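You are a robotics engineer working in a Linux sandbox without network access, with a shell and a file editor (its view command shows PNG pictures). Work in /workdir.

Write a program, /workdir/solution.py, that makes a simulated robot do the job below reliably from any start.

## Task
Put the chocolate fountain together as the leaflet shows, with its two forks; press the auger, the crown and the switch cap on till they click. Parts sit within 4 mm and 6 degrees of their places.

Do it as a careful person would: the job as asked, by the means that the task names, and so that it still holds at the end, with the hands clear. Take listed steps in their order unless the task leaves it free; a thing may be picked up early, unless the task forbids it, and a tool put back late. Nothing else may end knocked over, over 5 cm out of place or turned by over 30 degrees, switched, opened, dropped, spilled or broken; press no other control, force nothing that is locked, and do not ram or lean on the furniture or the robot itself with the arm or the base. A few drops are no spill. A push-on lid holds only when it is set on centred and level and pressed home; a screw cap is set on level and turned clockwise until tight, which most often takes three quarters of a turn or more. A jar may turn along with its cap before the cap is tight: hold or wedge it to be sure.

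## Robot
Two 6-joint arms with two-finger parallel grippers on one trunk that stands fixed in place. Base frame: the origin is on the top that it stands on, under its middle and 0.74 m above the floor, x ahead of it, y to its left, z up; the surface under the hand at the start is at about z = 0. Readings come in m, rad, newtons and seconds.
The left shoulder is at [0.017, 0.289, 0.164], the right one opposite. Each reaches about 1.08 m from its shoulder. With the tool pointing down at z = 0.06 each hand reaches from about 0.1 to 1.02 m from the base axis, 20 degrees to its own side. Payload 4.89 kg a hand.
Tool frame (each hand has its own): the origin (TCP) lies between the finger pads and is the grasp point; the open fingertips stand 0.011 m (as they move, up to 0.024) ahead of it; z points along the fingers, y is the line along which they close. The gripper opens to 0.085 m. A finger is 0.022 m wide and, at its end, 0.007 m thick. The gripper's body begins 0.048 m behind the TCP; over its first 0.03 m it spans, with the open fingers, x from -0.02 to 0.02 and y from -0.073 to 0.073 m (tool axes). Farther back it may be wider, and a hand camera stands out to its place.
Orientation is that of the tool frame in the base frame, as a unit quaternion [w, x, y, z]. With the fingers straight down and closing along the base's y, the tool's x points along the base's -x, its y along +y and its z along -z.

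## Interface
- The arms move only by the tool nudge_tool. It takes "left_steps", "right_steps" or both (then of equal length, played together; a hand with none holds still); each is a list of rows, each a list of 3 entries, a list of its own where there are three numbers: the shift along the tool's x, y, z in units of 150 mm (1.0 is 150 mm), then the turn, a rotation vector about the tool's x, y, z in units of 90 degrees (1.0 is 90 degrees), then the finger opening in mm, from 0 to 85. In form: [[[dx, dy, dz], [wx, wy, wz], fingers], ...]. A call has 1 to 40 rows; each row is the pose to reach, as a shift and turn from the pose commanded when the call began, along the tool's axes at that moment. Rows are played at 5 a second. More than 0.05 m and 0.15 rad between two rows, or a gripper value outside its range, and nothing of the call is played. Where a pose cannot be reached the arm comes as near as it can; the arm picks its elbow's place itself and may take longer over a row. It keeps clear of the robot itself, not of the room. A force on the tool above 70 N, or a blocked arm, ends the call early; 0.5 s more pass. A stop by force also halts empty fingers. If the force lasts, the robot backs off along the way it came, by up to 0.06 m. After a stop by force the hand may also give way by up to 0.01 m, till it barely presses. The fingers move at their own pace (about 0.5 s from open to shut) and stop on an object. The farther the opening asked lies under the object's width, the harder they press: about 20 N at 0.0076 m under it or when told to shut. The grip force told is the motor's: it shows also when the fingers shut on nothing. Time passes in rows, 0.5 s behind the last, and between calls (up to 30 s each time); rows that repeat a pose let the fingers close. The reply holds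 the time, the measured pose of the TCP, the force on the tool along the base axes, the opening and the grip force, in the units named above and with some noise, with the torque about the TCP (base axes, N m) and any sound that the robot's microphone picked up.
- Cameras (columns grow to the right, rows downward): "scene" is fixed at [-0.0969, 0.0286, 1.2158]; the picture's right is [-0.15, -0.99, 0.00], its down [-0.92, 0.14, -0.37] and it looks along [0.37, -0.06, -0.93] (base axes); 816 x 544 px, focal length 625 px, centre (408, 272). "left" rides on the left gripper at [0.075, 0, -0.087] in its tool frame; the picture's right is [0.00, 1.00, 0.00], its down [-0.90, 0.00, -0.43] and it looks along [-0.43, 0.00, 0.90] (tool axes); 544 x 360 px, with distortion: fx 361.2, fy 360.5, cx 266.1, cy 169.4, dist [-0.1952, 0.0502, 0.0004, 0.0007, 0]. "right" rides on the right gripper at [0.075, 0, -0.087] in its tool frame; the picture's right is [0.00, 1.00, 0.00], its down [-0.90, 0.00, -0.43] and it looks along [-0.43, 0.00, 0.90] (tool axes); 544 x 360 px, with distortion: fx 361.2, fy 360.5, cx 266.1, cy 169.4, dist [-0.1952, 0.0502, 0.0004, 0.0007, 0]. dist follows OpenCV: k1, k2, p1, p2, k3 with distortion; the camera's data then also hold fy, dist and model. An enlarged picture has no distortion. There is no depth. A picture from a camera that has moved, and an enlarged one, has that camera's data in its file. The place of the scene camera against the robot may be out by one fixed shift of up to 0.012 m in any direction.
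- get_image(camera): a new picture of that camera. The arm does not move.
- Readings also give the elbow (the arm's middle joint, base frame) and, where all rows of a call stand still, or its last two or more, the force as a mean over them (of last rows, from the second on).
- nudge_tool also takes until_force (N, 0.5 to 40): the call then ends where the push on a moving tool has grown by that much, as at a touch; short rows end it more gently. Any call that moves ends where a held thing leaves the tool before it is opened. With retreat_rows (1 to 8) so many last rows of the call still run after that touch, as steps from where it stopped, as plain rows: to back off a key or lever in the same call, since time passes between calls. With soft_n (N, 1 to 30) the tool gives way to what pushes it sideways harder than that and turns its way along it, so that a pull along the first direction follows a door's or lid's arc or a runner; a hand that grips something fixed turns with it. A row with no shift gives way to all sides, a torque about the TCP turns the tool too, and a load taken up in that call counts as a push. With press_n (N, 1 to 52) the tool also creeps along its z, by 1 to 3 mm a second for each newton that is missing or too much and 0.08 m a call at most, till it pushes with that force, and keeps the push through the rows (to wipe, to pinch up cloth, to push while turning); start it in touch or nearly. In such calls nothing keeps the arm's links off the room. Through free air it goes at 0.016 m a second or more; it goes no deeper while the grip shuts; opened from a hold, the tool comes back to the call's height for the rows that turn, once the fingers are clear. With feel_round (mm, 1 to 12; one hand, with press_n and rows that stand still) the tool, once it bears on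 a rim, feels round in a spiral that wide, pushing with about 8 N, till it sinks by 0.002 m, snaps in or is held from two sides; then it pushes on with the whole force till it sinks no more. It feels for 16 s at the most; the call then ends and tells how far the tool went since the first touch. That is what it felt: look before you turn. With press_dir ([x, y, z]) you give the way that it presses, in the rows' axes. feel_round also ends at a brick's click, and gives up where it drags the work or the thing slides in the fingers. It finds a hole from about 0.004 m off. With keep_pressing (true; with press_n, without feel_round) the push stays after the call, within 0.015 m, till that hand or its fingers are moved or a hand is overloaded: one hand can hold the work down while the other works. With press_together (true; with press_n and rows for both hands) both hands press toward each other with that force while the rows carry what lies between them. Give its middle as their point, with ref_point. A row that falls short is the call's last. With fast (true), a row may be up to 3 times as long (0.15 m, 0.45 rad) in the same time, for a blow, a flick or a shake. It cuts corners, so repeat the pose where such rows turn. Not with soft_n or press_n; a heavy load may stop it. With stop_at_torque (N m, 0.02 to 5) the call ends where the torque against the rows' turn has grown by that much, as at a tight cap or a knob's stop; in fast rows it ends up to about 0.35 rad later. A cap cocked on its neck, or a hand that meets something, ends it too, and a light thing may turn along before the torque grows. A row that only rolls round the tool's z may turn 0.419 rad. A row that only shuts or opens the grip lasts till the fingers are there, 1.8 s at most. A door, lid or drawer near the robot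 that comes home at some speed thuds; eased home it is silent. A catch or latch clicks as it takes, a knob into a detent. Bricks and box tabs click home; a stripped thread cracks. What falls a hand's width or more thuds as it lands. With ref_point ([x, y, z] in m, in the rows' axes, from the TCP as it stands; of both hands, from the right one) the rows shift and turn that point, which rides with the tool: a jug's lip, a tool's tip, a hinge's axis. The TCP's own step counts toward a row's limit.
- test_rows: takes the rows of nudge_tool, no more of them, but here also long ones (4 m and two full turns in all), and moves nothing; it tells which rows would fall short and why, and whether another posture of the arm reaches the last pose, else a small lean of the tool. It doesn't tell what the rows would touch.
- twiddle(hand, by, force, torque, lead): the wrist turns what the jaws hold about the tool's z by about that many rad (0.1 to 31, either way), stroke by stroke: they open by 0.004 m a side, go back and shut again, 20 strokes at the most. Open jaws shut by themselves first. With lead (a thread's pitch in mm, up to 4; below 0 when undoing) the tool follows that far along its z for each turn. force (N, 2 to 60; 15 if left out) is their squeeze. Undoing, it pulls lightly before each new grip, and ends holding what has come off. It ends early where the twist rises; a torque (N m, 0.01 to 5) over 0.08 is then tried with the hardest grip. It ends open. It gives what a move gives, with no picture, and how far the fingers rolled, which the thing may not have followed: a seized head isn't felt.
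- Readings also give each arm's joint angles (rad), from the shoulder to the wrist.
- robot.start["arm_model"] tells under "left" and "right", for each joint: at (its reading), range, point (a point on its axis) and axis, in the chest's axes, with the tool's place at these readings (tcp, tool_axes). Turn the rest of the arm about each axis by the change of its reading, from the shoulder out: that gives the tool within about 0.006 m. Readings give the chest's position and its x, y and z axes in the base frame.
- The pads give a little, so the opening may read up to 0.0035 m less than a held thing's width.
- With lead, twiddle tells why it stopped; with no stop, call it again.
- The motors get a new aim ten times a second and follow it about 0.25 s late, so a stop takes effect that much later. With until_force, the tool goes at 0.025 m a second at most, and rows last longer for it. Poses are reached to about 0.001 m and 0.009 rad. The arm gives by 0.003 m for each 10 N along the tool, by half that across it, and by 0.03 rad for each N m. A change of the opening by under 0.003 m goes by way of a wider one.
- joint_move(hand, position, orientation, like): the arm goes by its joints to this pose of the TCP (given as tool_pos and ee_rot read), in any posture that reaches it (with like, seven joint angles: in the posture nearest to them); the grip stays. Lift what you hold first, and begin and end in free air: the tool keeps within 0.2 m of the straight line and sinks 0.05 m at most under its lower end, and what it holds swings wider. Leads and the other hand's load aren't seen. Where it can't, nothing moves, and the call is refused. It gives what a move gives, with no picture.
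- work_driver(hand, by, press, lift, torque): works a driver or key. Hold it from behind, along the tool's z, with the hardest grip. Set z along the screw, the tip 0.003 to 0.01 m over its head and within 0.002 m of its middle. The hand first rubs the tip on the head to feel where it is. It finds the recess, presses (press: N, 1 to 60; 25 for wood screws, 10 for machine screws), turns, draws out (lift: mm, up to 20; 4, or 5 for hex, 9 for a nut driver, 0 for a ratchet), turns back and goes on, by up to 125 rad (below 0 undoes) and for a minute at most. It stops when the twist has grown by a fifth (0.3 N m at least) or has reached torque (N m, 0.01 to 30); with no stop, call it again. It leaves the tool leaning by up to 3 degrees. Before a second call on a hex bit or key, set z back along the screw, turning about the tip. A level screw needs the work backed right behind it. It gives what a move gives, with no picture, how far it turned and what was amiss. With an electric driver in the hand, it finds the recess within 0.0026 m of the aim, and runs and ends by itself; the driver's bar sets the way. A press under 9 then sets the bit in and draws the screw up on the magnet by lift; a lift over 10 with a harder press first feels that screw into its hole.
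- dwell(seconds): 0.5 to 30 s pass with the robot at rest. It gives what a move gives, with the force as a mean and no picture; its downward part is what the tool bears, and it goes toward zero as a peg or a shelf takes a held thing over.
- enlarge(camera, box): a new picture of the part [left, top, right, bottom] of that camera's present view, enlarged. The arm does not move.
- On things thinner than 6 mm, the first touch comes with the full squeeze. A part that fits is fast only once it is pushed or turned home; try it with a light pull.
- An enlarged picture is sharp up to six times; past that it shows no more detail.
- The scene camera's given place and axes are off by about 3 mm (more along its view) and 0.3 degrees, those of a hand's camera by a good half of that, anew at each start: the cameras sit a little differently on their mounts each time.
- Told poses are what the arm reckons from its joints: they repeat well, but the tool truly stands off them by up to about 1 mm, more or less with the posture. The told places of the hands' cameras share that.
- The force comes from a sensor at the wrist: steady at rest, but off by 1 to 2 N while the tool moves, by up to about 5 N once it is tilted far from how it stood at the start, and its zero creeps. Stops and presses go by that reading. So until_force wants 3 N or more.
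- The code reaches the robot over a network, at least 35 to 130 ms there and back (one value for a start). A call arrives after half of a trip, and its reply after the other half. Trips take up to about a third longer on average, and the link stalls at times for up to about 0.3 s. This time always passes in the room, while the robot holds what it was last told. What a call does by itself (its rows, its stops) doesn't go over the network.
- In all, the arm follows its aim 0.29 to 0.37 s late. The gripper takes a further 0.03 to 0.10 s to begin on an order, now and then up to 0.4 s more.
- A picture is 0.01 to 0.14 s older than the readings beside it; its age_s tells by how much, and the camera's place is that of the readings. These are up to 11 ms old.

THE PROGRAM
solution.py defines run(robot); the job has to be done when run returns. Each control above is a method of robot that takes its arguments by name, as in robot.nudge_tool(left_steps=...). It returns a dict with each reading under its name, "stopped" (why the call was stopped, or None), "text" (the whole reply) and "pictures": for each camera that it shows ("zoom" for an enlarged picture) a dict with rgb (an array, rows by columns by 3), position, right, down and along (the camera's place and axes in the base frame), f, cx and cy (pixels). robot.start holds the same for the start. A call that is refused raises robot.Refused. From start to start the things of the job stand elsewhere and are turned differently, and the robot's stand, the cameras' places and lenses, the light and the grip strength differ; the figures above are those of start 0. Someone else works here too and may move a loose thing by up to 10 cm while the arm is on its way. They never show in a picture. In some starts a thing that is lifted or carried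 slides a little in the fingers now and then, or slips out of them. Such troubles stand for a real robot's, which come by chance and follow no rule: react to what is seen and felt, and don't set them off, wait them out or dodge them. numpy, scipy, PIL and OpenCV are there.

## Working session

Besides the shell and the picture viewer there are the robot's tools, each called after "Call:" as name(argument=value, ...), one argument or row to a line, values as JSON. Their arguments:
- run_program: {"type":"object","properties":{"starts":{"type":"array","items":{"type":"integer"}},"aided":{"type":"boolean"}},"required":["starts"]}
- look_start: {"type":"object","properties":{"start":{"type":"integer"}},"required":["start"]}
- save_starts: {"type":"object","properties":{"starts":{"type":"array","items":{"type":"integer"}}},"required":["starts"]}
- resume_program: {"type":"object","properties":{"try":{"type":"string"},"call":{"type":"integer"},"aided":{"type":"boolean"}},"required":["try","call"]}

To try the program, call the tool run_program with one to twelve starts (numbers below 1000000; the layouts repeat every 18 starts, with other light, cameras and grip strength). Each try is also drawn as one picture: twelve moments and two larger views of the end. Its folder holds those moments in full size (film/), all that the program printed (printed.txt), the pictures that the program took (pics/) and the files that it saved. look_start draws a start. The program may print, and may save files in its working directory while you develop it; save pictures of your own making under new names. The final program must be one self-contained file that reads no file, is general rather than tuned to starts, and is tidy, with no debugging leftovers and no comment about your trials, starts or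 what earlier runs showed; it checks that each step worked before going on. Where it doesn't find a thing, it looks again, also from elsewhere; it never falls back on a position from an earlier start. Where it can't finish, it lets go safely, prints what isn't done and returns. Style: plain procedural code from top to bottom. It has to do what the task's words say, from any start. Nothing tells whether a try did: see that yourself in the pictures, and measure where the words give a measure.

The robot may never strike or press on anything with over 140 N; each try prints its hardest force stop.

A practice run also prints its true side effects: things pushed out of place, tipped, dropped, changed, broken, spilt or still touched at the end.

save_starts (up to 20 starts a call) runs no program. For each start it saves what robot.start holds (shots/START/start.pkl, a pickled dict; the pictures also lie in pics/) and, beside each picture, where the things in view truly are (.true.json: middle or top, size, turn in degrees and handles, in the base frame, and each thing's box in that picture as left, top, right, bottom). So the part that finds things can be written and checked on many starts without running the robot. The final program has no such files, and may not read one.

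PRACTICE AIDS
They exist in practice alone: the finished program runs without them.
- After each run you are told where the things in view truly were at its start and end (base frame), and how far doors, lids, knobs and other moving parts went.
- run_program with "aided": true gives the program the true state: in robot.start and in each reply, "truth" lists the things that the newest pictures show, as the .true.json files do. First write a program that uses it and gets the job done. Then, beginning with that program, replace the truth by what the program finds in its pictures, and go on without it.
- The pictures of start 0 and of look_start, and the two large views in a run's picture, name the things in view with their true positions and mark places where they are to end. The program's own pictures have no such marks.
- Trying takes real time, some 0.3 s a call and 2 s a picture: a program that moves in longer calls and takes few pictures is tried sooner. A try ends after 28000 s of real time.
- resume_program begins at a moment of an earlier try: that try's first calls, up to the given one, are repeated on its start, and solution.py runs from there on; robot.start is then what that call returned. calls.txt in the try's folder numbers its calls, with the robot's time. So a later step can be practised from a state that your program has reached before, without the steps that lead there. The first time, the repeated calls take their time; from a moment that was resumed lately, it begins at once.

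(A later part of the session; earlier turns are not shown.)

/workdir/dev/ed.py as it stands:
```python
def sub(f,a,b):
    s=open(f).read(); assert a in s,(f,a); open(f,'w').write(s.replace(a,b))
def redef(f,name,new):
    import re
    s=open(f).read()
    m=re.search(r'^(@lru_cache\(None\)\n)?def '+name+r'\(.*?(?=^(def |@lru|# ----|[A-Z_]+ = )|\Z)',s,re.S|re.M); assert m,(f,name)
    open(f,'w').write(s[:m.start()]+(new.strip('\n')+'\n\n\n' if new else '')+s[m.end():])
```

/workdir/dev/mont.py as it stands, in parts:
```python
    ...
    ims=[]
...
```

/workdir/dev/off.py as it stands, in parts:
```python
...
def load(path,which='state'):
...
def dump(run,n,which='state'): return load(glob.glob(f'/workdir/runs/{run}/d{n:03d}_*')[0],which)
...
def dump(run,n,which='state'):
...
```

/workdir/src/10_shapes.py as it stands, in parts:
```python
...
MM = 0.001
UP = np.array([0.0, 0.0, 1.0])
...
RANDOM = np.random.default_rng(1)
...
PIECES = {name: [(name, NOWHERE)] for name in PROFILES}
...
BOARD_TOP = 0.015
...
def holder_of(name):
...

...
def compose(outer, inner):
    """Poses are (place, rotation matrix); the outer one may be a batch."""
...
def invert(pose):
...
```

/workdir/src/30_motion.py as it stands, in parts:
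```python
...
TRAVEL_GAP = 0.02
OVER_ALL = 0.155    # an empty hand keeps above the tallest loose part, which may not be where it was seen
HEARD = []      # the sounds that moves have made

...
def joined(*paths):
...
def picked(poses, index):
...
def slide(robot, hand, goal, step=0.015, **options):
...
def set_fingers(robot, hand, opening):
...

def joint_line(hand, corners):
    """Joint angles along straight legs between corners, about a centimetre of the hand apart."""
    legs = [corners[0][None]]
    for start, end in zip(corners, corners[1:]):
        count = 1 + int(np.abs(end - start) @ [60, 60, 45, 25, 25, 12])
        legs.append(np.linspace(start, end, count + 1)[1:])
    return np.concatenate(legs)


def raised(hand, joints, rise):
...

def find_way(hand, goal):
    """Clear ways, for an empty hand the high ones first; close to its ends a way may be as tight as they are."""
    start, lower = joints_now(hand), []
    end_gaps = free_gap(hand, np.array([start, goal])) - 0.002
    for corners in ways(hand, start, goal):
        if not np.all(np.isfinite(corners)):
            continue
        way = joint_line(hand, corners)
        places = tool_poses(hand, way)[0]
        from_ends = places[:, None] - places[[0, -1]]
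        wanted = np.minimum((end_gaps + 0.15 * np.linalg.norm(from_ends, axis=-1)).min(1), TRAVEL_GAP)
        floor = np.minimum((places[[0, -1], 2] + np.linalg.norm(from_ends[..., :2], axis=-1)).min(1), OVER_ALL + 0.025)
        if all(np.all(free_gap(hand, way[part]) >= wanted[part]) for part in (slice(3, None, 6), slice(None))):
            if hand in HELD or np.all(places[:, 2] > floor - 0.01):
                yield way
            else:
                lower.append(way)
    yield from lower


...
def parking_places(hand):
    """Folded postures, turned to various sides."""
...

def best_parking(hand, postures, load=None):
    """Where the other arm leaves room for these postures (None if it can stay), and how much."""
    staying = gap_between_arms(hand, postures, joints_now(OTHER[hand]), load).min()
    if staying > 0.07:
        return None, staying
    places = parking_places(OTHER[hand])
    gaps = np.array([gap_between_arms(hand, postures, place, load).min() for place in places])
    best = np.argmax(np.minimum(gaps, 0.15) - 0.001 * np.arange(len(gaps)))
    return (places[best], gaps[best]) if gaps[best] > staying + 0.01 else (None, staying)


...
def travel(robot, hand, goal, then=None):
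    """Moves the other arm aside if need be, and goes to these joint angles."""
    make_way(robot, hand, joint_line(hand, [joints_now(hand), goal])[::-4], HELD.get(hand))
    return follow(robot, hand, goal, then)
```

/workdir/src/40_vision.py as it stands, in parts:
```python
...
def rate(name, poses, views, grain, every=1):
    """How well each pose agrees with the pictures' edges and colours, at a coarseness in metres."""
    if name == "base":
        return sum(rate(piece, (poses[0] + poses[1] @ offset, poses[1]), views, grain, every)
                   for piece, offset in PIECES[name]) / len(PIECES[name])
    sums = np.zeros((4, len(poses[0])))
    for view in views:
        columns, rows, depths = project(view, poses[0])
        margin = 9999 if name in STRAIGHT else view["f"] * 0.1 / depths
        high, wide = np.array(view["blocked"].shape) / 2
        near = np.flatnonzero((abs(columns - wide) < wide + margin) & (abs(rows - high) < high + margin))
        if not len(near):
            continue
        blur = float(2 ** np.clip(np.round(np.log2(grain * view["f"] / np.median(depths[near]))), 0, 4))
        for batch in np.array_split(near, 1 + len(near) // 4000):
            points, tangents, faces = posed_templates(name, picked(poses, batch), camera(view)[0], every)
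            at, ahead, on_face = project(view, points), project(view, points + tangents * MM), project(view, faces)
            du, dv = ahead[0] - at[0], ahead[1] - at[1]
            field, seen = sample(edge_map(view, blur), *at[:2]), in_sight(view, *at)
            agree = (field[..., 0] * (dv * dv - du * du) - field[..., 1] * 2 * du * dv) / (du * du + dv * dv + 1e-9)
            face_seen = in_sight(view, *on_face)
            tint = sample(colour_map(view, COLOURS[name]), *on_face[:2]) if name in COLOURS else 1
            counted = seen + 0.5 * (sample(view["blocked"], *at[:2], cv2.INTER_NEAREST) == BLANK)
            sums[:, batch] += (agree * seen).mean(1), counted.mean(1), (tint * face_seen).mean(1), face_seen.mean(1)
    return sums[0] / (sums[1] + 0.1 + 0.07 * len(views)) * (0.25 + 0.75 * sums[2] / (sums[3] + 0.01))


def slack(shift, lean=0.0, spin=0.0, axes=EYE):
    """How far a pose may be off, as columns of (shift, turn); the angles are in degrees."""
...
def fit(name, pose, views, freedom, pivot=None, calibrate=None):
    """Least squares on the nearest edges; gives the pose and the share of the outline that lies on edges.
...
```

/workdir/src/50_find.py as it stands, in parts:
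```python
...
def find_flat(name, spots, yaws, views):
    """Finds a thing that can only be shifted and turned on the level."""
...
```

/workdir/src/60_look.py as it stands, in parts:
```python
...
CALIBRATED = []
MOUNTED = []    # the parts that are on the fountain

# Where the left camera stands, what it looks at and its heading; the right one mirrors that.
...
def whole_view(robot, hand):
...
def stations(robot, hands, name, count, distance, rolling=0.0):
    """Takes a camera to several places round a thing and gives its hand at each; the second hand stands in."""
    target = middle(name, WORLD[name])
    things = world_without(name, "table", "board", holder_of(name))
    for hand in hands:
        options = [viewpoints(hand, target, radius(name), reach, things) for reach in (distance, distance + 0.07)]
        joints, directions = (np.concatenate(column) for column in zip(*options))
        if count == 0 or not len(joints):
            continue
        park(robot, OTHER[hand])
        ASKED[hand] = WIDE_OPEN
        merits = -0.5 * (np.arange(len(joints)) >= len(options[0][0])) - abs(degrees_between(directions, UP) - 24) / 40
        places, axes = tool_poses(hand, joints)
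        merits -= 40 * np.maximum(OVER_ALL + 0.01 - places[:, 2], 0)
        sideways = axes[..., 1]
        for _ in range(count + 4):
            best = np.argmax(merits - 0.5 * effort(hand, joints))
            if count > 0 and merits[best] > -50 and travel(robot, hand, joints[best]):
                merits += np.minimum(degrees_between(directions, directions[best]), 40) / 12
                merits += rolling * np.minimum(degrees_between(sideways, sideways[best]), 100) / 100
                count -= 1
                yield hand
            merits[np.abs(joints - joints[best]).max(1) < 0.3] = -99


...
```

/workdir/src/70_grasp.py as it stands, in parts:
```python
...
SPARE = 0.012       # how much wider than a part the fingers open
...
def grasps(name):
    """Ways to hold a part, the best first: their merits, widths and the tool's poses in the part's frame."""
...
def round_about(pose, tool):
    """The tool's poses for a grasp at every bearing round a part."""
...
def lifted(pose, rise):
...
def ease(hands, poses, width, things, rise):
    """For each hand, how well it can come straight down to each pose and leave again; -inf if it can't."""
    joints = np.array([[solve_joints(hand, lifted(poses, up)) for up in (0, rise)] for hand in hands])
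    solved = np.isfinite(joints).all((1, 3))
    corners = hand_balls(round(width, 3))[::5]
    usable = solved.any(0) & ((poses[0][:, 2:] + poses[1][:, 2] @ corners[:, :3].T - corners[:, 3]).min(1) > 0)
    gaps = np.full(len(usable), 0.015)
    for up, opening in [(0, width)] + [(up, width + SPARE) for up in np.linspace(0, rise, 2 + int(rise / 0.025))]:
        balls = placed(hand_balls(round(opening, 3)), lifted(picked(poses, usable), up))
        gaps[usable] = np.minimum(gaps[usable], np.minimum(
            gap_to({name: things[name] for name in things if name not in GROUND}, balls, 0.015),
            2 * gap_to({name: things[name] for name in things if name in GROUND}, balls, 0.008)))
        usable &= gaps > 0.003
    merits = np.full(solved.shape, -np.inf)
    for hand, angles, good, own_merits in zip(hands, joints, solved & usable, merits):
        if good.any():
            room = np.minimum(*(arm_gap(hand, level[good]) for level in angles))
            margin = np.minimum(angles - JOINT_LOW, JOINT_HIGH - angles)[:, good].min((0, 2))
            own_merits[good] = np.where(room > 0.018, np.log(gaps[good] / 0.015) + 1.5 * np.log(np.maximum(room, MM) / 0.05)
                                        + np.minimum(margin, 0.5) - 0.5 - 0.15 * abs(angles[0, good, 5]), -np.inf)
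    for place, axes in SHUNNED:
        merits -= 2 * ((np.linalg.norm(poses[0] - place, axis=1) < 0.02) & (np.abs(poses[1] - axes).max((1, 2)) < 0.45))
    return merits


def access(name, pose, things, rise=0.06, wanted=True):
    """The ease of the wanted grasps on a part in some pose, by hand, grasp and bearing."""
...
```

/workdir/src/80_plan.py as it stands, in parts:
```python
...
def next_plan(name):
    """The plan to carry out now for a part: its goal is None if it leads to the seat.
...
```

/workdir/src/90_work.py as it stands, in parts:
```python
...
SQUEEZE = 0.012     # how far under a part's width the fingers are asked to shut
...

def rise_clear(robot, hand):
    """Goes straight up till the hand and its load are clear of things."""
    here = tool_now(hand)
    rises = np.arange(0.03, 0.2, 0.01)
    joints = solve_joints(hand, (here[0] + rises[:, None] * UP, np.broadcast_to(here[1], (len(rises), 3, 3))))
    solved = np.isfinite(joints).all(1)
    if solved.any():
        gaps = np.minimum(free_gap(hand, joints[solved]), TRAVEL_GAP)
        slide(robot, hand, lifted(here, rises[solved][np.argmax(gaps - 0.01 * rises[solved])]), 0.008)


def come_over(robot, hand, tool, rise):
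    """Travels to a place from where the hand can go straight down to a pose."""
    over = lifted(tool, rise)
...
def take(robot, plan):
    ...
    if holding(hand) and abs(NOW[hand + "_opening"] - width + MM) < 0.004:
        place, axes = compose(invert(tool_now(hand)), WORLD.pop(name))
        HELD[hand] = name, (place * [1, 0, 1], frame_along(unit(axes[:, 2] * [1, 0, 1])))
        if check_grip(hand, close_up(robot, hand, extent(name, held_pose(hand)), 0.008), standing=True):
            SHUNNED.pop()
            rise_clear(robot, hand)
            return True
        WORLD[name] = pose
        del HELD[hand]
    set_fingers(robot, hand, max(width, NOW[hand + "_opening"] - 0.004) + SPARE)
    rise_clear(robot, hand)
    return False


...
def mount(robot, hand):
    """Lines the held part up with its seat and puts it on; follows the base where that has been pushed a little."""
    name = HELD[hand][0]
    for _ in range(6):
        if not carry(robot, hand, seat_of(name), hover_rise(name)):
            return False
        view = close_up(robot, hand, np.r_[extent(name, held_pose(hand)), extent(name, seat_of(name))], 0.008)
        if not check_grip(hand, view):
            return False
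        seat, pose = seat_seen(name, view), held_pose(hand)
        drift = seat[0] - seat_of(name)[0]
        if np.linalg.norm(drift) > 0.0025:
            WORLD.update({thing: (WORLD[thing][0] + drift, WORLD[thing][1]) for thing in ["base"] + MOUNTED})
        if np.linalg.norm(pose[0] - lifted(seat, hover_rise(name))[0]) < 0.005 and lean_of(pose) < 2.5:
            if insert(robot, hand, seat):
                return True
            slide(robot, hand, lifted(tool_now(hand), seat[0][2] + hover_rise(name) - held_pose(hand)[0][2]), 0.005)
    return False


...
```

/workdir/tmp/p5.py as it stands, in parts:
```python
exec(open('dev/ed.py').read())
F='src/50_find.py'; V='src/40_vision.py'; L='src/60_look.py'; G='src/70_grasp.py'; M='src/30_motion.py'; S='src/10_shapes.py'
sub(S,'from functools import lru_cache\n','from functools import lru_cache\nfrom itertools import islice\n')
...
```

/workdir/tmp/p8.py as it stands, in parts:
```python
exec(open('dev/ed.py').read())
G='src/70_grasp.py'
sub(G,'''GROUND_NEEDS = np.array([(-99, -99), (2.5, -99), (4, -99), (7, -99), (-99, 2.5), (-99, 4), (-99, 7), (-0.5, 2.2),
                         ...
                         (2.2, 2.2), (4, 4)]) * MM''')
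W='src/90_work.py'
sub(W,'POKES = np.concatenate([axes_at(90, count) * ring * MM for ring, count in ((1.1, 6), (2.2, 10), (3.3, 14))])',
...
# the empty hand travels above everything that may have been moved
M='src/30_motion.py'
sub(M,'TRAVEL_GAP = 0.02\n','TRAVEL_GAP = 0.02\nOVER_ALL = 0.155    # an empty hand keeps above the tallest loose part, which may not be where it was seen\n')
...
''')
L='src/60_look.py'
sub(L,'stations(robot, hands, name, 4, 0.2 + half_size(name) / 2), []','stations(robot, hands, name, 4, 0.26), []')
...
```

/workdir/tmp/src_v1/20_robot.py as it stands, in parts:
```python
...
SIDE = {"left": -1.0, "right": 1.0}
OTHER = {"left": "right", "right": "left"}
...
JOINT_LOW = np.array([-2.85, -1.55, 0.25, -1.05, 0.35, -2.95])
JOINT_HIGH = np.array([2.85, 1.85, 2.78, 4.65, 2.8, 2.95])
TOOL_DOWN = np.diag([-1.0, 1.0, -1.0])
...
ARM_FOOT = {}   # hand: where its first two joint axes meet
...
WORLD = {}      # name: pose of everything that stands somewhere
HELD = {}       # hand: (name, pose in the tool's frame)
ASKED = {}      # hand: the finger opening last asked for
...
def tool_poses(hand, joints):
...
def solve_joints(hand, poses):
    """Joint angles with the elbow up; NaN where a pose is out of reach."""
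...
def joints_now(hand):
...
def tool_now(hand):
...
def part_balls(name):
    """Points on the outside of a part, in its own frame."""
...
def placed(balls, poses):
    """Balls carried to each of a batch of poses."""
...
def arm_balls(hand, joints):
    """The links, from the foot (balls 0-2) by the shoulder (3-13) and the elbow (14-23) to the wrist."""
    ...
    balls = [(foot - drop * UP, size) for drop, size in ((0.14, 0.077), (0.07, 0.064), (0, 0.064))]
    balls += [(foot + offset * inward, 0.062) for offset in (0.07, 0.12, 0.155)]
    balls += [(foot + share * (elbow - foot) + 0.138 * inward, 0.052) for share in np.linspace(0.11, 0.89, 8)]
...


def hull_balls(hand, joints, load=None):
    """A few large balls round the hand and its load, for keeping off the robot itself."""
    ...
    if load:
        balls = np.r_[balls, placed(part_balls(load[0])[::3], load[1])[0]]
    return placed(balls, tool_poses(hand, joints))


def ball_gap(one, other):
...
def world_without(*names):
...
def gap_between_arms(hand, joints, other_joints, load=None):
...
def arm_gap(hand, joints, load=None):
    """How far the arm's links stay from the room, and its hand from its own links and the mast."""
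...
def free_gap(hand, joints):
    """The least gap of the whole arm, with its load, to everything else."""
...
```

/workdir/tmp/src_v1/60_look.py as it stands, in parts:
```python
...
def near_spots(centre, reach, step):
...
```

```bash
cd /workdir && grep -n -B6 -A9 'left the tool' runs/012_start36/log.txt | cut -c1-200 | grep -v check_grip; grep -n 'examine.*auger' runs/013_start24/log.txt | cut -c1-120;  grep -n -B5 -A2 'left the tool' runs/013_start45/log.txt | cut -c1-200
```

```text
30- 149  270  seen_seated #22 basin True basin q0.59 d[-0.2 -0.1  0.1] 
31- 149  270 put_on  ===== basin True (9s)
32- 157  284  examine #23 left auger True mid [ 418.7 -204.2   77.3] t0.0: r0.67 q0.72 t0, r0.67 q0.72 t0, r0.67 q0.72 t0, r0.67 q0.72 t0, r0.11 q0.22 t89 
33- 157  284  next_plan #24 auger: auger left 3.2 tilt 0 goal None 
35- 167  300  take #26 auger True open 7.9/8.0 F37 auger q0.66 d[-0.1 -0.3  0. ] | auger q0.67 d[0.2 0.7 0. ] | auger q0.62 d[ 0.1 -0.1 -0. ] 
36: 169  300    > {} [354.3 -66.7 257.6] F [ 0.1 -0.4  1.2] o0.0 stopped in row 10 (left hand): the held thing left the tool; the commanded pose is now the measured one
37: 169  303   travel  FAILED left stopped in row 10 (left hand): the held thing left the tool; the commanded pose is now the measured one 
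38- 169  303  carry #27 FAILED 
39- 170  305  empty_hand  EMPTY left 
40- 170  305  find_base_again #28 [283.1  40.7  15. ] t0.0 auger q0.62 d[ 0.1 -0.1 -0. ] 
41- 181  320  look_round #29 auger ['0.65 [ 405.3 -169.9   76.6] t0.0', '0.34 [ 441.1 -206.9   20. ] t94.7', '0.27 [ 439.  -206.9   21.2] t93.7', '0.23 [ 456.1 -225.4   23.9] t88.5'] 
42- 187  329  examine #30 right auger True mid [ 405.6 -170.2   77.3] t0.0: r0.55 q0.67 t0, r0.55 q0.67 t0, r0.55 q0.67 t0, r0.13 q0.21 t90, r0.07 q0.15 t88 
43- 187  329  next_plan #31 auger: auger left 3.2 tilt 0 goal None 
45- 197  348  take #33 auger True open 7.9/8.0 F36 auger q0.66 d[-0.  -0.4  0. ] | auger q0.69 d[0.7 1.2 0. ] | auger q0.66 d[ 0.3 -0.   0.5] 
27: 130  235  examine #18 right auger True mid [ 468.3 -303.8   77.3] t0.0: r0.68 q0.69 t0, r0.68 q0.69 t0, r0.68 q0.69 
37: 162  285  examine #25 right auger True mid [ 468.5 -303.1   77.3] t0.0: r0.65 q0.67 t0, r0.65 q0.67 t0, r0.65 q0.67 
79- 255  468 put_on  ===== small tier True (3s)
80- 271  495  examine #55 left crown True mid [169.2 -14.5  21.2] t75.0: r0.42 q0.67 t74, r0.42 q0.67 t74, r0.18 q0.27 t139, r0.18 q0.31 t117, r0.20 q0.27 t111, r0.13 q0.27 t76, r0.38 q0.69 t74, r0.38
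81- 271  495  next_plan #56 crown: crown left -1.0 tilt -80 goal [ 465.  -170.2   33.2] t75.0 (11s)
82- 278  523   check_grip #57 True grip [22.4 -0.1 19.3] ty-78.9 tx-0.2 crown q0.62 d[ 0.3  0.1 -0.3] | crown q0.61 d[0.7 0.1 0.2] 
83- 279  525  take #58 crown True open 50.4/50.0 F44 crown q0.57 d[ 0.1 -0.   0. ] | crown q0.62 d[ 0.3  0.1 -0.3] | crown q0.61 d[0.7 0.1 0.2] 
84: 281  525     > {} [241.4 -81.3 154.3] F [ 0.3  1.  -0.2] o38.4 heard: thud / stopped in row 12 (left hand): the held thing left the tool; the commanded pose is now the measured one
85: 281  529    travel  FAILED left stopped in row 12 (left hand): the held thing left the tool; the commanded pose is now the measured one 
86- 281  529   carry #59 FAILED 
87- 281  529  set_down  False [ 465.  -170.2   33.2] t75.0 
```

```bash
cd /workdir && export OMP_NUM_THREADS=1 OPENBLAS_NUM_THREADS=1 && cp -r src dev/src_013 && cat > tmp/e.py <<'E'
exec(open('/workdir/dev/ed.py').read())
f='src/30_motion.py'
sub(f,'''HEARD = []      # the sounds''','''LEVERS = np.array([0.6, 0.6, 0.45, 0.25, 0.25, 0.12])       # how far the hand goes for each joint's turn
HEARD = []          # the sounds''')
redef(f,'joint_line','''
def joint_line(corners):
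    """Joint angles along straight legs between corners, about a centimetre of the hand apart."""
    legs = [corners[0][None]]
    for start, end in zip(corners, corners[1:]):
        legs.append(np.linspace(start, end, 2 + int(np.abs(end - start) @ LEVERS / 0.01))[1:])
    return np.concatenate(legs)
''')
redef(f,'ways','''
def roomy(hand, postures, ends):
    """Which postures of a way keep their distance; close to its ends they may be as tight as those are."""
    postures = np.r_[ends, postures]
    gaps, places = free_gap(hand, postures), tool_poses(hand, postures)[0]
    wanted = gaps[:2] - 0.002 + 0.15 * np.linalg.norm(places[2:, None] - places[:2], axis=-1)
    return gaps[2:] >= np.minimum(wanted.min(1), TRAVEL_GAP)


def all_roomy(hand, way, ends):
    return np.isfinite(way).all() and roomy(hand, way[3::6], ends).all() and roomy(hand, way, ends).all()


def arched_ways(hand, ends):
    """Ways that go up, across and down, the low ones first."""
    yield joint_line(ends)
    heights = tool_poses(hand, ends)[0][:, 2]
    for level in np.arange(heights.min() + 0.03, 0.5, 0.035):
        tops = [raised(hand, end, max(level - z, 0)) for end, z in zip(ends, heights)]
        if np.isfinite(tops).all():
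            yield joint_line([ends[0], *tops, ends[1]])


def winding_ways(hand, ends):
    """Ways round what stands between: from both ends, trees of clear legs grow toward random postures till they meet."""
    trees = [[[end]] for end in ends]
    for tree, end in zip(trees, ends):
        tops = [raised(hand, end, rise) for rise in (0.04, 0.08, 0.14)]
        tree += [[end, top] for top in tops if np.isfinite(top).all() and all_roomy(hand, joint_line([end, top]), ends)]
    spreads = np.linspace(0.1, 1, 400)[:, None] * [0.5, 0.8, 0.8, 0.8, 0.8, 1]
    aims = np.clip(ends[0] + RANDOM.uniform(size=(400, 1)) * (ends[1] - ends[0]) + RANDOM.normal(0, spreads), JOINT_LOW, JOINT_HIGH)
    for aim in aims[(tool_poses(hand, aims)[0][:, 2] > OVER_ALL + 0.025) & (free_gap(hand, aims) > TRAVEL_GAP + 0.01)][:80]:
        reached = []
        for tree in trees:
            branch = min(tree, key=lambda corners: np.abs(corners[-1] - aim) @ LEVERS)
            leg = joint_line([branch[-1], aim])
            clear = np.argmin(np.r_[roomy(hand, leg, ends), False])
            reached.append(clear == len(leg))
            if reached[-1] or clear > 8:
                tree.append(branch + [aim if reached[-1] else leg[clear - 5]])
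        if all(reached):
            yield joint_line(trees[0][-1] + trees[1][-1][-2::-1])
''')
redef(f,'find_way','''
def find_way(hand, goal):
    """Clear ways to these joint angles; for an empty hand, the high ones come first."""
    ends, lower = np.array([joints_now(hand), goal]), []
    for way in arched_ways(hand, ends):
        if all_roomy(hand, way, ends):
            places = tool_poses(hand, way)[0]
            slopes = places[[0, -1], 2] + np.linalg.norm((places[:, None] - places[[0, -1]])[..., :2], axis=-1)
            if hand in HELD or np.all(places[:, 2] > np.minimum(slopes.min(1), OVER_ALL + 0.025) - 0.01):
                yield way
            else:
                lower.append(way)
    yield from islice(winding_ways(hand, ends), 2)
    yield from lower
''')
sub(f,'joint_line(hand, [joints_now(hand), goal])','joint_line([joints_now(hand), goal])')
sub(f,'return np.isfinite(way).all() and roomy','return roomy')
E
python3 tmp/e.py; grep -n 'joint_line' src/*.py | cut -c1-120; cat > tmp/q.py <<'E'
exec(open('/workdir/dev/off.py').read())
d=dump('013_start23',27,'before')
plan=next_plan('tower')
tool=compose(WORLD['tower'],plan['tool']); ASKED['left']=plan['width']+SPARE
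q=solve_joints('left',lifted(tool,0.07))[0]
for k in range(6):
    t=time.time(); w=next(find_way('left',q),None); 
    print(time.time()-t, None if w is None else (len(w), free_gap('left',w).min(), tool_poses('left',w)[0].min(0), tool_poses('left',w)[0].max(0), w.min(0), w.max(0)))
E
python3 tmp/q.py
```

```text
src/30_motion.py:75:def joint_line(corners):
src/30_motion.py:102:    yield joint_line(ends)
src/30_motion.py:107:            yield joint_line([ends[0], *tops, ends[1]])
src/30_motion.py:115:        tree += [[end, top] for top in tops if np.isfinite(top).all() and all_roomy(hand, joint_lin
src/30_motion.py:122:            leg = joint_line([branch[-1], aim])
src/30_motion.py:128:            yield joint_line(trees[0][-1] + trees[1][-1][-2::-1])
src/30_motion.py:204:    make_way(robot, hand, joint_line([joints_now(hand), goal])[::-4], HELD.get(hand))
1.094261646270752 None
0.9075477123260498 None
0.9553968906402588 None
0.7713727951049805 None
1.0530359745025635 None
0.7047021389007568 None
```

```bash
cd /workdir && export OMP_NUM_THREADS=1 OPENBLAS_NUM_THREADS=1 && cat > tmp/q.py <<'E'
exec(open('/workdir/dev/off.py').read())
d=dump('013_start23',27,'before')
plan=next_plan('tower')
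tool=compose(WORLD['tower'],plan['tool']); ASKED['left']=plan['width']+SPARE
hand='left'
q=solve_joints('left',lifted(tool,0.07))[0]
ends=np.array([joints_now(hand),q]); print(ends, free_gap(hand,ends))
for r in (0.04,0.08,0.14,0.2): 
    t=raised(hand,q,r); print(t,free_gap(hand,t[None]), roomy(hand,joint_line([q,t]),ends).astype(int))
spreads = np.linspace(0.1, 1, 400)[:, None] * [0.5, 0.8, 0.8, 0.8, 0.8, 1]
aims = np.clip(ends[0] + RANDOM.uniform(size=(400, 1)) * (ends[1] - ends[0]) + RANDOM.normal(0, spreads), JOINT_LOW, JOINT_HIGH)
z=tool_poses(hand, aims)[0][:, 2]; g=free_gap(hand, aims)
print((z>0.18).sum(),(g>0.03).sum(),((z>0.18)&(g>0.03)).sum(), np.sort(g)[::40])
print(free_gap(hand,np.array([[y,-0.55,2.3,1.5,1.57,0] for y in np.arange(1,2.3,0.1)])))
print(free_gap(hand,np.array([[y,-0.55,1.75,1.2,1.57,0] for y in np.arange(1,2.3,0.1)])))
E
python3 tmp/q.py
```

```text
[[ 1.112  -0.288   2.232   1.506   1.573  -1.026 ]
 [ 2.1899  0.2285  2.2214  1.5339  2.3745 -0.5049]] [0.0327 0.0449]
[ 2.1899  0.1435  2.1822  1.4096  2.3745 -0.5049] [0.045] [1 1 1 1 1 1 1 1 1 1 1]
[ 2.1899  0.0712  2.1326  1.2877  2.3745 -0.5049] [0.045] [1 1 1 1 1 1 1 1 1 1 1 1 1 1 1 1 1 1 1 1 1]
[ 2.1899 -0.0129  2.0406  1.1116  2.3745 -0.5049] [0.045] [1 1 1 1 1 1 1 1 1 1 1 1 1 1 1 1 1 1 1 1 1 1 1 1 1 1 1 1 1 1 1 1 1 1 1]
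[ 2.1899 -0.0692  1.9296  0.9444  2.3745 -0.5049] [0.0407] [1 1 1 1 1 1 1 1 1 1 1 1 1 1 1 1 1 1 1 1 1 1 1 1 1 1 1 1 1 1 1 1 1 1 1 1 1 1 1 1 1 1 1 1 1 1 1]
175 45 23 [-0.3228 -0.1341 -0.0825 -0.0615 -0.0415 -0.0296 -0.0146 -0.0023  0.0129  0.0328]
[-0.0273 -0.0396 -0.0499 -0.0582 -0.0644 -0.0685 -0.075  -0.0881 -0.0987 -0.1069 -0.1124 -0.1153 -0.1156]
[-0.0273 -0.0396 -0.0499 -0.0582 -0.0644 -0.0685 -0.075  -0.0881 -0.0987 -0.1069 -0.1124 -0.1153 -0.1156]
```

```bash
cd /workdir && export OMP_NUM_THREADS=1 OPENBLAS_NUM_THREADS=1 && cat > tmp/e.py <<'E'
exec(open('/workdir/dev/ed.py').read())
f='src/20_robot.py'
sub(f,'JOINT_HIGH = np.array([2.85, 1.85, 2.78, 4.65, 2.8, 2.95])','JOINT_HIGH = np.array([1.5, 1.85, 2.78, 4.65, 2.8, 2.95])     # the first keeps the arm in front of the mast')
sub(f,'''    balls += [(foot + offset * inward, 0.062) for offset in (0.07, 0.12, 0.155)]''','''    balls += [(foot + offset * inward, size) for offset, size in ((0.07, 0.062), (0.12, 0.064), (0.162, 0.07))]''')
sub(f,'''placed(part_balls(load[0])[::3], load[1])[0]]''','''placed(part_balls(load[0])[::3] + [0, 0, 0, 0.003], load[1])[0]]''')
E
python3 tmp/e.py; cat dev/t2.py; cat > tmp/q.py <<'E'
exec(open('/workdir/dev/off.py').read())
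for run,n,name in (('013_start23',27,'tower'),('013_start49',13,'cap')):
    d=dump(run,n,'before')
    plan=next_plan(name); print(plan['hand'],plan['merit'],plan['goal'])
    hand=plan['hand']
    tool=compose(WORLD[name],plan['tool']); ASKED[hand]=plan['width']+SPARE
    q=solve_joints(hand,lifted(tool,0.07))[0]; print(joints_now(hand),q,joints_now(OTHER[hand]), free_gap(hand,np.array([joints_now(hand),q])))
    print(best_parking(hand,joint_line([joints_now(hand),q])[::-4]))
    for k in range(3):
        t=time.time(); w=next(find_way(hand,q),None); 
        print(time.time()-t, None if w is None else (len(w), free_gap(hand,w).min()))
E
python3 tmp/q.py
```

```text
exec(open('/workdir/dev/off.py').read()); exec(open('/workdir/dev/tr.py').read())
def true_world(s):
    reset(); MOUNTED.clear(); T=full_truth(s); b=np.array(T['base']['centre'])*[1,1,0] if 'base' in T else np.array([0.333,0.04,0])
    WORLD.update({'base':(b+BOARD_TOP*UP,EYE),'board':(b+[0.02,0,0],EYE),'back wall':(b+[0.414,0,0],EYE),'side wall':(b+[0,0.604,0],EYE)})
    if 'leaflet' in T: WORLD['leaflet']=(np.array(T['leaflet']['centre'])*[1,1,0]-[0.096,0,0],yawed(T['leaflet']['yaw']+90))
    for n in SURE:
        t=T[n]; ax=UP
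        if t['tilt']>5:
            a=np.radians(t['yaw']-90); l=np.radians(t['tilt'])
            if t['tilt']<60:
                d=(np.array(t['centre'])-WORLD['board'][0])[:2]; k=np.argmax(abs(d)-BOARD_HALF); a=np.arctan2(*(np.sign(d)*np.eye(2)[k])[::-1])
            ax=np.array([np.sin(l)*np.cos(a),np.sin(l)*np.sin(a),np.cos(l)])
        note(n,(np.array(t['centre'])-ax*height(n)/2,frame_along(ax)))
    for h in SIDE: set_arm(h,np.array([0,-.55,1.75,1.2,1.57,0]))
    return T
def tilt_of(plan): A=plan['tool'][1]; return np.degrees(np.arctan2(np.hypot(*A[:2,2]),-A[2,2]))*np.sign(A[2,0] if abs(A[2,0])>1e-6 else 1)
def solve(n,verbose=True):
    out=''
    for k in range(4):
        t=time.time(); plan=next_plan(n)
        if not plan: return out+'%s NONE(%.0fs)'%(n,time.time()-t),False
        o=plan['name']
        out+='%s %s %.1f t%.0f%s'%(o[:3]+o[-1],plan['hand'][0],plan['merit'],tilt_of(plan),'(%.0fs)'%(time.time()-t) if time.time()-t>5 else '')
        WORLD[o]=plan['goal'] or seat_of(n)
        if not plan['goal']: MOUNTED.append(n); return out,True
        out+=' ->%s l%.0f; '%((middle(o,plan['goal'])[:2]*1000).round().astype(int).tolist(),lean_of(plan['goal']))
    return out+'LOOP',False


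if __name__=='__main__':
  for s in map(int,sys.argv[1:]):
    T=true_world(s); line='start %d: '%s; t=time.time()
    for n in STEPS:
        o,ok=solve(n); line+=o+' | '
        if not ok: WORLD[n]=seat_of(n); MOUNTED.append(n)
    print(line,'%.0fs'%(time.time()-t),flush=True)


right -0.8379210239244488 (array([ 0.6074, -0.3226,  0.0258]), array([[-0.0872, -0.    , -0.9962],
       [-0.    ,  1.    , -0.    ],
       [ 0.9962,  0.    , -0.0872]]))
[ 0.007 -0.543  1.744  1.201  1.573  0.005] [1.4577 0.4521 1.6143 1.8829 1.5083 1.4412] [ 1.112 -0.288  2.232  1.506  1.573 -1.026] [ 0.045  -0.0816]
(array([ 0.7854, -0.35  ,  1.    ,  0.65  ,  1.5708,  0.    ]), np.float64(-0.022233509015429698))
3.2065489292144775 None
3.336275815963745 None
3.347870111465454 None
left 1.1083674211319048 None
[ 0.897  0.71   1.126  2.065  1.499 -2.225] [0.9673 0.9333 0.7957 1.729  1.5708 0.4437] [ 0.789 -0.353  0.998  0.651  1.571  0.002] [0.045  0.0129]
(None, np.float64(0.22521315552562646))
0.0533294677734375 (97, np.float64(0.012925744518637657))
0.05374622344970703 (97, np.float64(0.012925744518637657))
0.054891347885131836 (97, np.float64(0.012925744518637657))
```

```bash
cd /workdir && export OMP_NUM_THREADS=1 OPENBLAS_NUM_THREADS=1 && cat > tmp/q.py <<'E'
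exec(open('/workdir/dev/off.py').read())
d=dump('013_start23',26,'before')
name='tower'; things=world_without(name)
t=access(name,WORLD[name],things); m,w,tools=grasps(name)
for h,hand in enumerate(SIDE):
    tot=m[:,None]+t[h]
    for k in np.argsort(-tot.ravel())[:6]:
        g,s=np.unravel_index(k,tot.shape)
        if not np.isfinite(tot[g,s]): break
        tool=picked(round_about(WORLD[name],picked(tools,g)),s)
        q=solve_joints(hand,joined(*[picked(lifted(tool,u),None) for u in (0,0.06)]))
        A=tools[1][g]
        print(hand,round(tot[g,s],2),round(m[g],2),'tilt',round(np.degrees(np.arctan2(A[2,0],-A[2,2]))),q[0].round(2),arm_gap(hand,q),best_parking(hand,q)[1].round(3))
for h in SIDE: print(h, parking_places(h)[:,:3].round(2).tolist())
E
python3 tmp/q.py
```

```text
left -1.23 0.63 tilt 120 [ 0.89 -0.26  2.65  1.99  1.32  0.93] [0.0374 0.0273] 0.275
left -1.42 0.63 tilt -120 [ 0.89 -0.26  2.65  1.99  1.32 -2.21] [0.0374 0.0273] 0.275
left -1.96 0.39 tilt 130 [ 0.77 -0.19  2.64  1.9   1.24  0.78] [0.0416 0.026 ] 0.277
left -1.96 0.25 tilt 130 [ 0.94 -0.22  2.68  1.97  1.16  0.94] [0.0297 0.0261] 0.279
left -2.04 0.56 tilt 130 [ 0.85 -0.21  2.66  1.93  1.2   0.86] [0.0338 0.0235] 0.278
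left -2.17 0.84 tilt 110 [ 1.1  -0.14  2.54  1.99  1.47  1.19] [0.0229 0.0386] 0.25
right -0.3 0.63 tilt 120 [1.26 0.5  1.83 2.17 1.16 1.19] [0.036 0.05 ] 0.021
right -0.32 0.63 tilt 120 [1.28 0.56 1.69 1.94 1.21 1.25] [0.0485 0.05  ] 0.017
right -0.33 1.18 tilt 100 [1.46 0.54 1.68 2.04 1.51 1.44] [0.0318 0.0318] 0.015
right -0.34 1.04 tilt -90 [ 1.49  0.63  1.51  1.8   1.69 -1.65] [0.05 0.05] 0.017
right -0.35 0.88 tilt 100 [1.41 0.54 1.68 2.03 1.52 1.4 ] [0.0335 0.0335] -0.005
right -0.37 1.04 tilt 90 [1.49 0.63 1.51 1.8  1.69 1.49] [0.05 0.05] 0.016
left [[-0.0, -0.55, 1.75], [-0.35, -0.55, 1.75], [-0.79, -0.55, 1.75], [0.35, -0.55, 1.75], [-0.0, -0.8, 1.6], [-0.35, -0.8, 1.6], [-1.31, -0.8, 1.6], [0.35, -0.8, 1.6], [-0.0, -0.35, 1.0], [-0.35, -0.35, 1.0], [-0.79, -0.35, 1.0], [0.35, -0.35, 1.0], [0.79, -0.35, 1.0]]
right [[-0.0, -0.55, 1.75], [-0.35, -0.55, 1.75], [-0.79, -0.55, 1.75], [-1.31, -0.55, 1.75], [0.35, -0.55, 1.75], [0.79, -0.55, 1.75], [-0.0, -0.8, 1.6], [-0.35, -0.8, 1.6], [-1.31, -0.8, 1.6], [0.35, -0.8, 1.6], [0.79, -0.8, 1.6], [-0.0, -0.35, 1.0], [-0.35, -0.35, 1.0], [-0.79, -0.35, 1.0], [-1.31, -0.35, 1.0], [0.35, -0.35, 1.0], [0.79, -0.35, 1.0]]
```

View /workdir/runs/013_start23/film/07_412s.png

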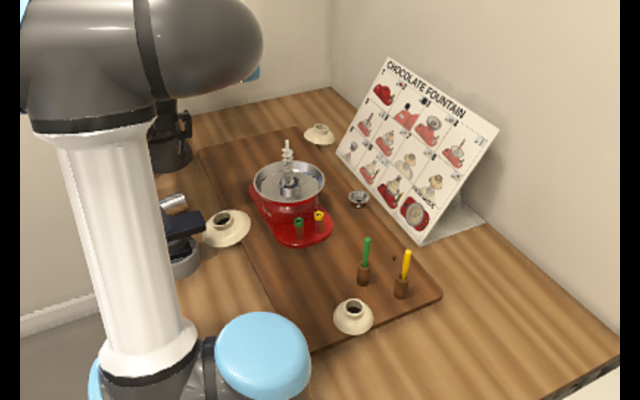

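```bash
cd /workdir && export OMP_NUM_THREADS=1 OPENBLAS_NUM_THREADS=1 && cat > tmp/e.py <<'E'
exec(open('/workdir/dev/ed.py').read())
f='src/30_motion.py'
sub(f,'''def best_parking(''','''def gap_to_parked(hand, joints):
    """How far an arm stays from the other's shoulder when that is turned away as well as can be."""
    other, gaps = OTHER[hand], np.full(len(joints), 1.0)
    near = np.linalg.norm(tool_poses(hand, joints)[0] - ARM_FOOT[other], axis=1) < 0.45
    if near.any():
        own = np.concatenate([arm_balls(hand, joints[near])[:, 24:], hull_balls(hand, joints[near])], 1)
        gaps[near] = np.max([ball_gap(own, parked[None, :14]) for parked in arm_balls(other, parking_places(other))], 0)
    return gaps


def best_parking(''')
f='src/70_grasp.py'
sub(f,'''            room = np.minimum(*(arm_gap(hand, level[good]) for level in angles))''','''            room = np.min([np.minimum(arm_gap(hand, level[good]), gap_to_parked(hand, level[good]) - 0.015)
                           for level in angles], 0)''')
f='src/90_work.py'
redef(f,'rise_clear','''
def rise_clear(robot, hand):
    """Goes straight up till the hand and its load are clear of things, but not up against the robot itself."""
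    here, rises = tool_now(hand), np.arange(0.03, 0.2, 0.01)
    joints = solve_joints(hand, (here[0] + rises[:, None] * UP, np.broadcast_to(here[1], (len(rises), 3, 3))))
    joints = joints[np.logical_and.accumulate(np.isfinite(joints).all(1))]
    if len(joints):
        load = HELD.get(hand)
        own = np.minimum(arm_gap(hand, joints, load), gap_between_arms(hand, joints, joints_now(OTHER[hand]), load))
        allowed = np.logical_and.accumulate(own >= min(own[0], 0.025))
        merits = np.minimum(free_gap(hand, joints), TRAVEL_GAP) - 0.01 * rises[:len(joints)]
        slide(robot, hand, lifted(here, rises[np.argmax(merits[allowed])]), 0.008)
''')
sub(f,'''    del HELD[hand]
    WORLD[name] = picked(resting_poses''','''    del HELD[hand]
    set_fingers(robot, hand, ASKED[hand] + SQUEEZE)
    WORLD[name] = picked(resting_poses''')
sub(f,'''            WORLD.update({thing: (WORLD[thing][0] + drift, WORLD[thing][1]) for thing in ["base"] + MOUNTED})''','''            move_base((WORLD["base"][0] + drift, WORLD["base"][1]))''')
f='src/60_look.py'
redef(f,'find_base_again','''
def move_base(pose):
    """Records a new pose of the base, with all that is mounted on it."""
    change = compose(pose, invert(WORLD["base"]))
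    WORLD.update({name: compose(change, WORLD[name]) for name in ["base"] + MOUNTED})


def find_base_again(robot):
    """Measures where the base is now."""
    views = [whole_view(robot, hand) for hand in stations(robot, SIDE, "base", 3, 0.38)]
    old = WORLD["base"]
    yaws = np.degrees(np.arctan2(old[1][1, 0], old[1][0, 0])) + np.arange(-30, 31, 3.0)
    if views:
        move_base(find_flat("base", near_spots(old[0], 0.11, 0.005) + BOARD_TOP * UP, yaws, views)[0])
        new, quality = fit("base", WORLD["base"], views, slack([2 * MM, 2 * MM, 0], spin=0.5))
        move_base(new if quality > 0.25 else old)
''')
sub(f,'''    things = world_without(name, "table", "board", holder_of(name))
    for hand in hands:''','''    things = world_without(name, "table", "board", holder_of(name), *(MOUNTED if name == "base" else []))
    for hand in hands:''')
f='src/40_vision.py'
sub(f,'''        return sum(rate(piece, (poses[0] + poses[1] @ offset, poses[1]), views, grain, every)
                   for piece, offset in PIECES[name]) / len(PIECES[name])''','''        pieces = PIECES[name] + [(part, (WORLD[part][0] - WORLD[name][0]) @ WORLD[name][1]) for part in MOUNTED[:2]]
        return sum(rate(piece, (poses[0] + poses[1] @ offset, poses[1]), views, grain, every)
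                   for piece, offset in pieces) / len(pieces)''')
sub('src/60_look.py','''MOUNTED = []    # the parts that are on the fountain
''','')
sub('src/20_robot.py','''HELD = {}       #''','''MOUNTED = []    # the parts that are on the fountain
HELD = {}       #''')
E
python3 tmp/e.py; cat > tmp/q.py <<'E'
exec(open('/workdir/dev/off.py').read())
for run,n,name in (('013_start23',27,'tower'),):
    d=dump(run,n,'before'); t=time.time()
    plan=next_plan(name); print(plan['hand'],plan['merit'],plan['goal'],time.time()-t)
    hand=plan['hand']
    tool=compose(WORLD[name],plan['tool']); ASKED[hand]=plan['width']+SPARE
    for rise in (0.045,0.07):
      q=solve_joints(hand,lifted(tool,rise))[0]; print(joints_now(hand),q,joints_now(OTHER[hand]), free_gap(hand,np.array([joints_now(hand),q])))
      print(best_parking(hand,joint_line([joints_now(hand),q])[::-4]))
      t=time.time(); w=next(find_way(hand,q),None); 
      print(time.time()-t, None if w is None else (len(w), free_gap(hand,w).min()))
E
python3 tmp/q.py; (python3 dev/t2.py 0 1 2 3 4 5 6 7 8 > tmp/t2a.txt &  python3 dev/t2.py 9 10 11 12 13 14 15 16 17 > tmp/t2b.txt; wait); cat tmp/t2a.txt tmp/t2b.txt
```

```text
right -1.4002694407382317 (array([ 0.6074, -0.3226,  0.0258]), array([[-0.0872, -0.    , -0.9962],
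       [-0.    ,  1.    , -0.    ],
       [ 0.9962,  0.    , -0.0872]])) 23.7368004322052
[ 0.007 -0.543  1.744  1.201  1.573  0.005] [1.4863 0.4853 1.637  1.9583 1.6767 1.469 ] [ 1.112 -0.288  2.232  1.506  1.573 -1.026] [ 0.045  -0.0734]
(array([ 0.7854, -0.35  ,  1.    ,  0.65  ,  1.5708,  0.    ]), np.float64(-0.01363490109831772))
3.0965659618377686 None
[ 0.007 -0.543  1.744  1.201  1.573  0.005] [1.4863 0.4559 1.6094 1.9014 1.6767 1.469 ] [ 1.112 -0.288  2.232  1.506  1.573 -1.026] [ 0.045  -0.0911]
(array([ 0.7854, -0.35  ,  1.    ,  0.65  ,  1.5708,  0.    ]), np.float64(-0.016254238829448014))
2.9496755599975586 None
start 0: capp l 1.5 t0 | basn l 2.3 t50 | augr l 3.2 t0 | towr l 2.1 t0 | larr r 0.9 t40 | midr r 1.0 t30 | smar r 0.8 t30 | cron r -0.8 t0 | grek l 3.4 t0 | yelk l 3.4 t0 |  10s
start 1: capp r 1.6 t0 | basn r 2.5 t10 | augr r 3.2 t0 | towr l 2.1 t0 | larr r 1.0 t40 | midr l 0.9 t30 | smar r 0.9 t30 | cron l 1.5 t0 | grek l 3.4 t0 | yelk r 3.4 t0 |  7s
start 2: capp r 1.7 t0 | basn r 2.6 t10 | augr r 3.2 t0 | towr l 2.1 t0 | larr r 1.0 t40 | midr l 0.9 t30 | smar l 1.0 t30 | cron l 0.2 t50 | grek l 3.4 t0 | yelk r 3.4 t0 |  8s
start 3: capp r 1.6 t0 | basn l 2.5 t20 | augr r 3.2 t0 | towr l 2.1 t0 | larr r 1.0 t40 | midr l 1.0 t30 | smar r 1.0 t30 | cron l 1.5 t0 | grek l 3.4 t0 | yelk r 3.4 t0 |  7s
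start 4: capp r 1.7 t0 | basn r 2.4 t20 | augr r 3.2 t0 | towr l -0.4 t-100(6s) ->[313, 370] l95; towr l 1.1 t-40 | larr l 1.1 t40 | midr l 1.0 t30 | smar r 0.9 t30 | cron r 1.5 t0 | grek r 3.4 t0 | yelk l 3.4 t0 |  14s
start 5: capp r 1.7 t0 | basn r 2.4 t10 | augr l 3.2 t0 | towr l -1.4 t120(24s) ->[223, -180] l95; towr r 0.4 t70 | larr r -0.4 t40 | midr l 0.8 t10 | smar l 0.8 t30 | cron r 1.5 t0 | grek l 3.4 t0 | yelk l 3.4 t0 |  33s
start 6: capp l 1.6 t0 | basn l 2.4 t50 | augr r 3.2 t0 | towr l 0.2 t-100 ->[413, 220] l95; towr l 1.0 t-30 | larr l 0.9 t40 | midr r 0.6 t40 | smar l 1.0 t30 | cron r 1.1 t0 | grek l 3.4 t0 | yelk r 3.4 t0 |  13s
start 7: capp r 1.7 t0 | basn r 2.5 t10 | augr r 3.2 t0 | towr l 2.0 t0 | larr r 1.0 t40 | midr l 1.0 t30 | smar l 1.0 t30 | cron r 1.0 t0 | grek l 3.4 t0 | yelk r 3.4 t0 |  7s
start 8: capp l 0.9 t0 | basn r 2.6 t10 | augr l 3.2 t0 | towr r 2.1 t0 | larr l 1.0 t40 | midr l 0.8 t10 | smar r 1.0 t30 | cron l 1.3 t10 | grek l 3.4 t0 | yelk r 3.4 t0 |  7s
start 9: capp r 1.6 t0 | basn r 2.5 t20 | augr r 3.2 t0 | towr l 2.0 t0 | larr r 1.1 t40 | midr l 0.9 t30 | smar l 1.0 t30 | cron l -0.8 t70 | grek l 3.4 t0 | yelk r 3.4 t0 |  9s
start 10: capp r 1.7 t0 | basn r 2.5 t10 | augr r 3.2 t0 | towr l -0.1 t-100 ->[293, 300] l95; towr l 1.3 t-40 | larr r 1.1 t40 | midr l 1.0 t30 | smar r 1.0 t30 | cron r 1.5 t0 | grek l 3.4 t0 | yelk r 3.4 t0 |  13s
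start 11: capp l 1.7 t0 | basn l 2.4 t50 | augr r 3.2 t0 | towr l 2.1 t0 | larr l 1.0 t40 | midr l 0.9 t30 | smar r 0.9 t30 | cron l 1.5 t0 | grek l 3.4 t0 | yelk r 3.4 t0 |  6s
start 12: capp l -1.0 t-90(10s) ->[313, -400] l90; capp r -0.4 t-30 | basn l 2.4 t50 | augr r 3.2 t0 | towr r 2.1 t0 | larr l 1.0 t40 | midr r 1.0 t30 | smar r 1.0 t30 | cron l 1.5 t0 | grek l 3.4 t0 | yelk r 3.4 t0 |  16s
start 13: augr r -0.1 t0 ->[113, -160] l0; capp l 1.1 t0 | basn l 2.4 t50 | augr l 2.9 t0 | towr l 2.1 t0 | larr r 1.0 t40 | midr l 1.0 t30 | smar r 1.0 t30 | cron r 1.5 t0 | grek l 3.4 t0 | yelk r 3.4 t0 |  11s
start 14: capp r 1.7 t0 | basn l 2.4 t50 | augr l 3.2 t0 | towr r 2.1 t0 | larr r 0.9 t40 | midr l 1.0 t30 | smar l 1.0 t30 | cron l -0.9 t60 | grek l 3.4 t0 | yelk l 3.4 t0 |  7s
start 15: cap NONE(0s) | basn r 2.5 t10 | augr r 3.2 t0 | towr l 2.1 t0 | larr r 1.0 t40 | midr l 1.0 t30 | smar l 1.0 t30 | cron l 1.5 t0 | grek l 3.4 t0 | yelk r 3.4 t0 |  7s
start 16: capp l 1.5 t0 | basn r 2.5 t10 | augr r 3.2 t0 | towr l 2.1 t0 | larr r 1.0 t40 | midr l 1.0 t30 | smar r 1.0 t30 | cron l 1.4 t0 | grek l 3.4 t0 | yelk r 3.4 t0 |  6s
start 17: capp l 1.0 t0 | basn r 2.5 t20 | augr r 3.2 t0 | towr l 2.1 t0 | larr r 0.8 t40 | midr l 1.0 t30 | smar r 1.0 t30 | cron l 1.1 t0 | grek l 3.4 t0 | yelk r 3.4 t0 |  7s
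```

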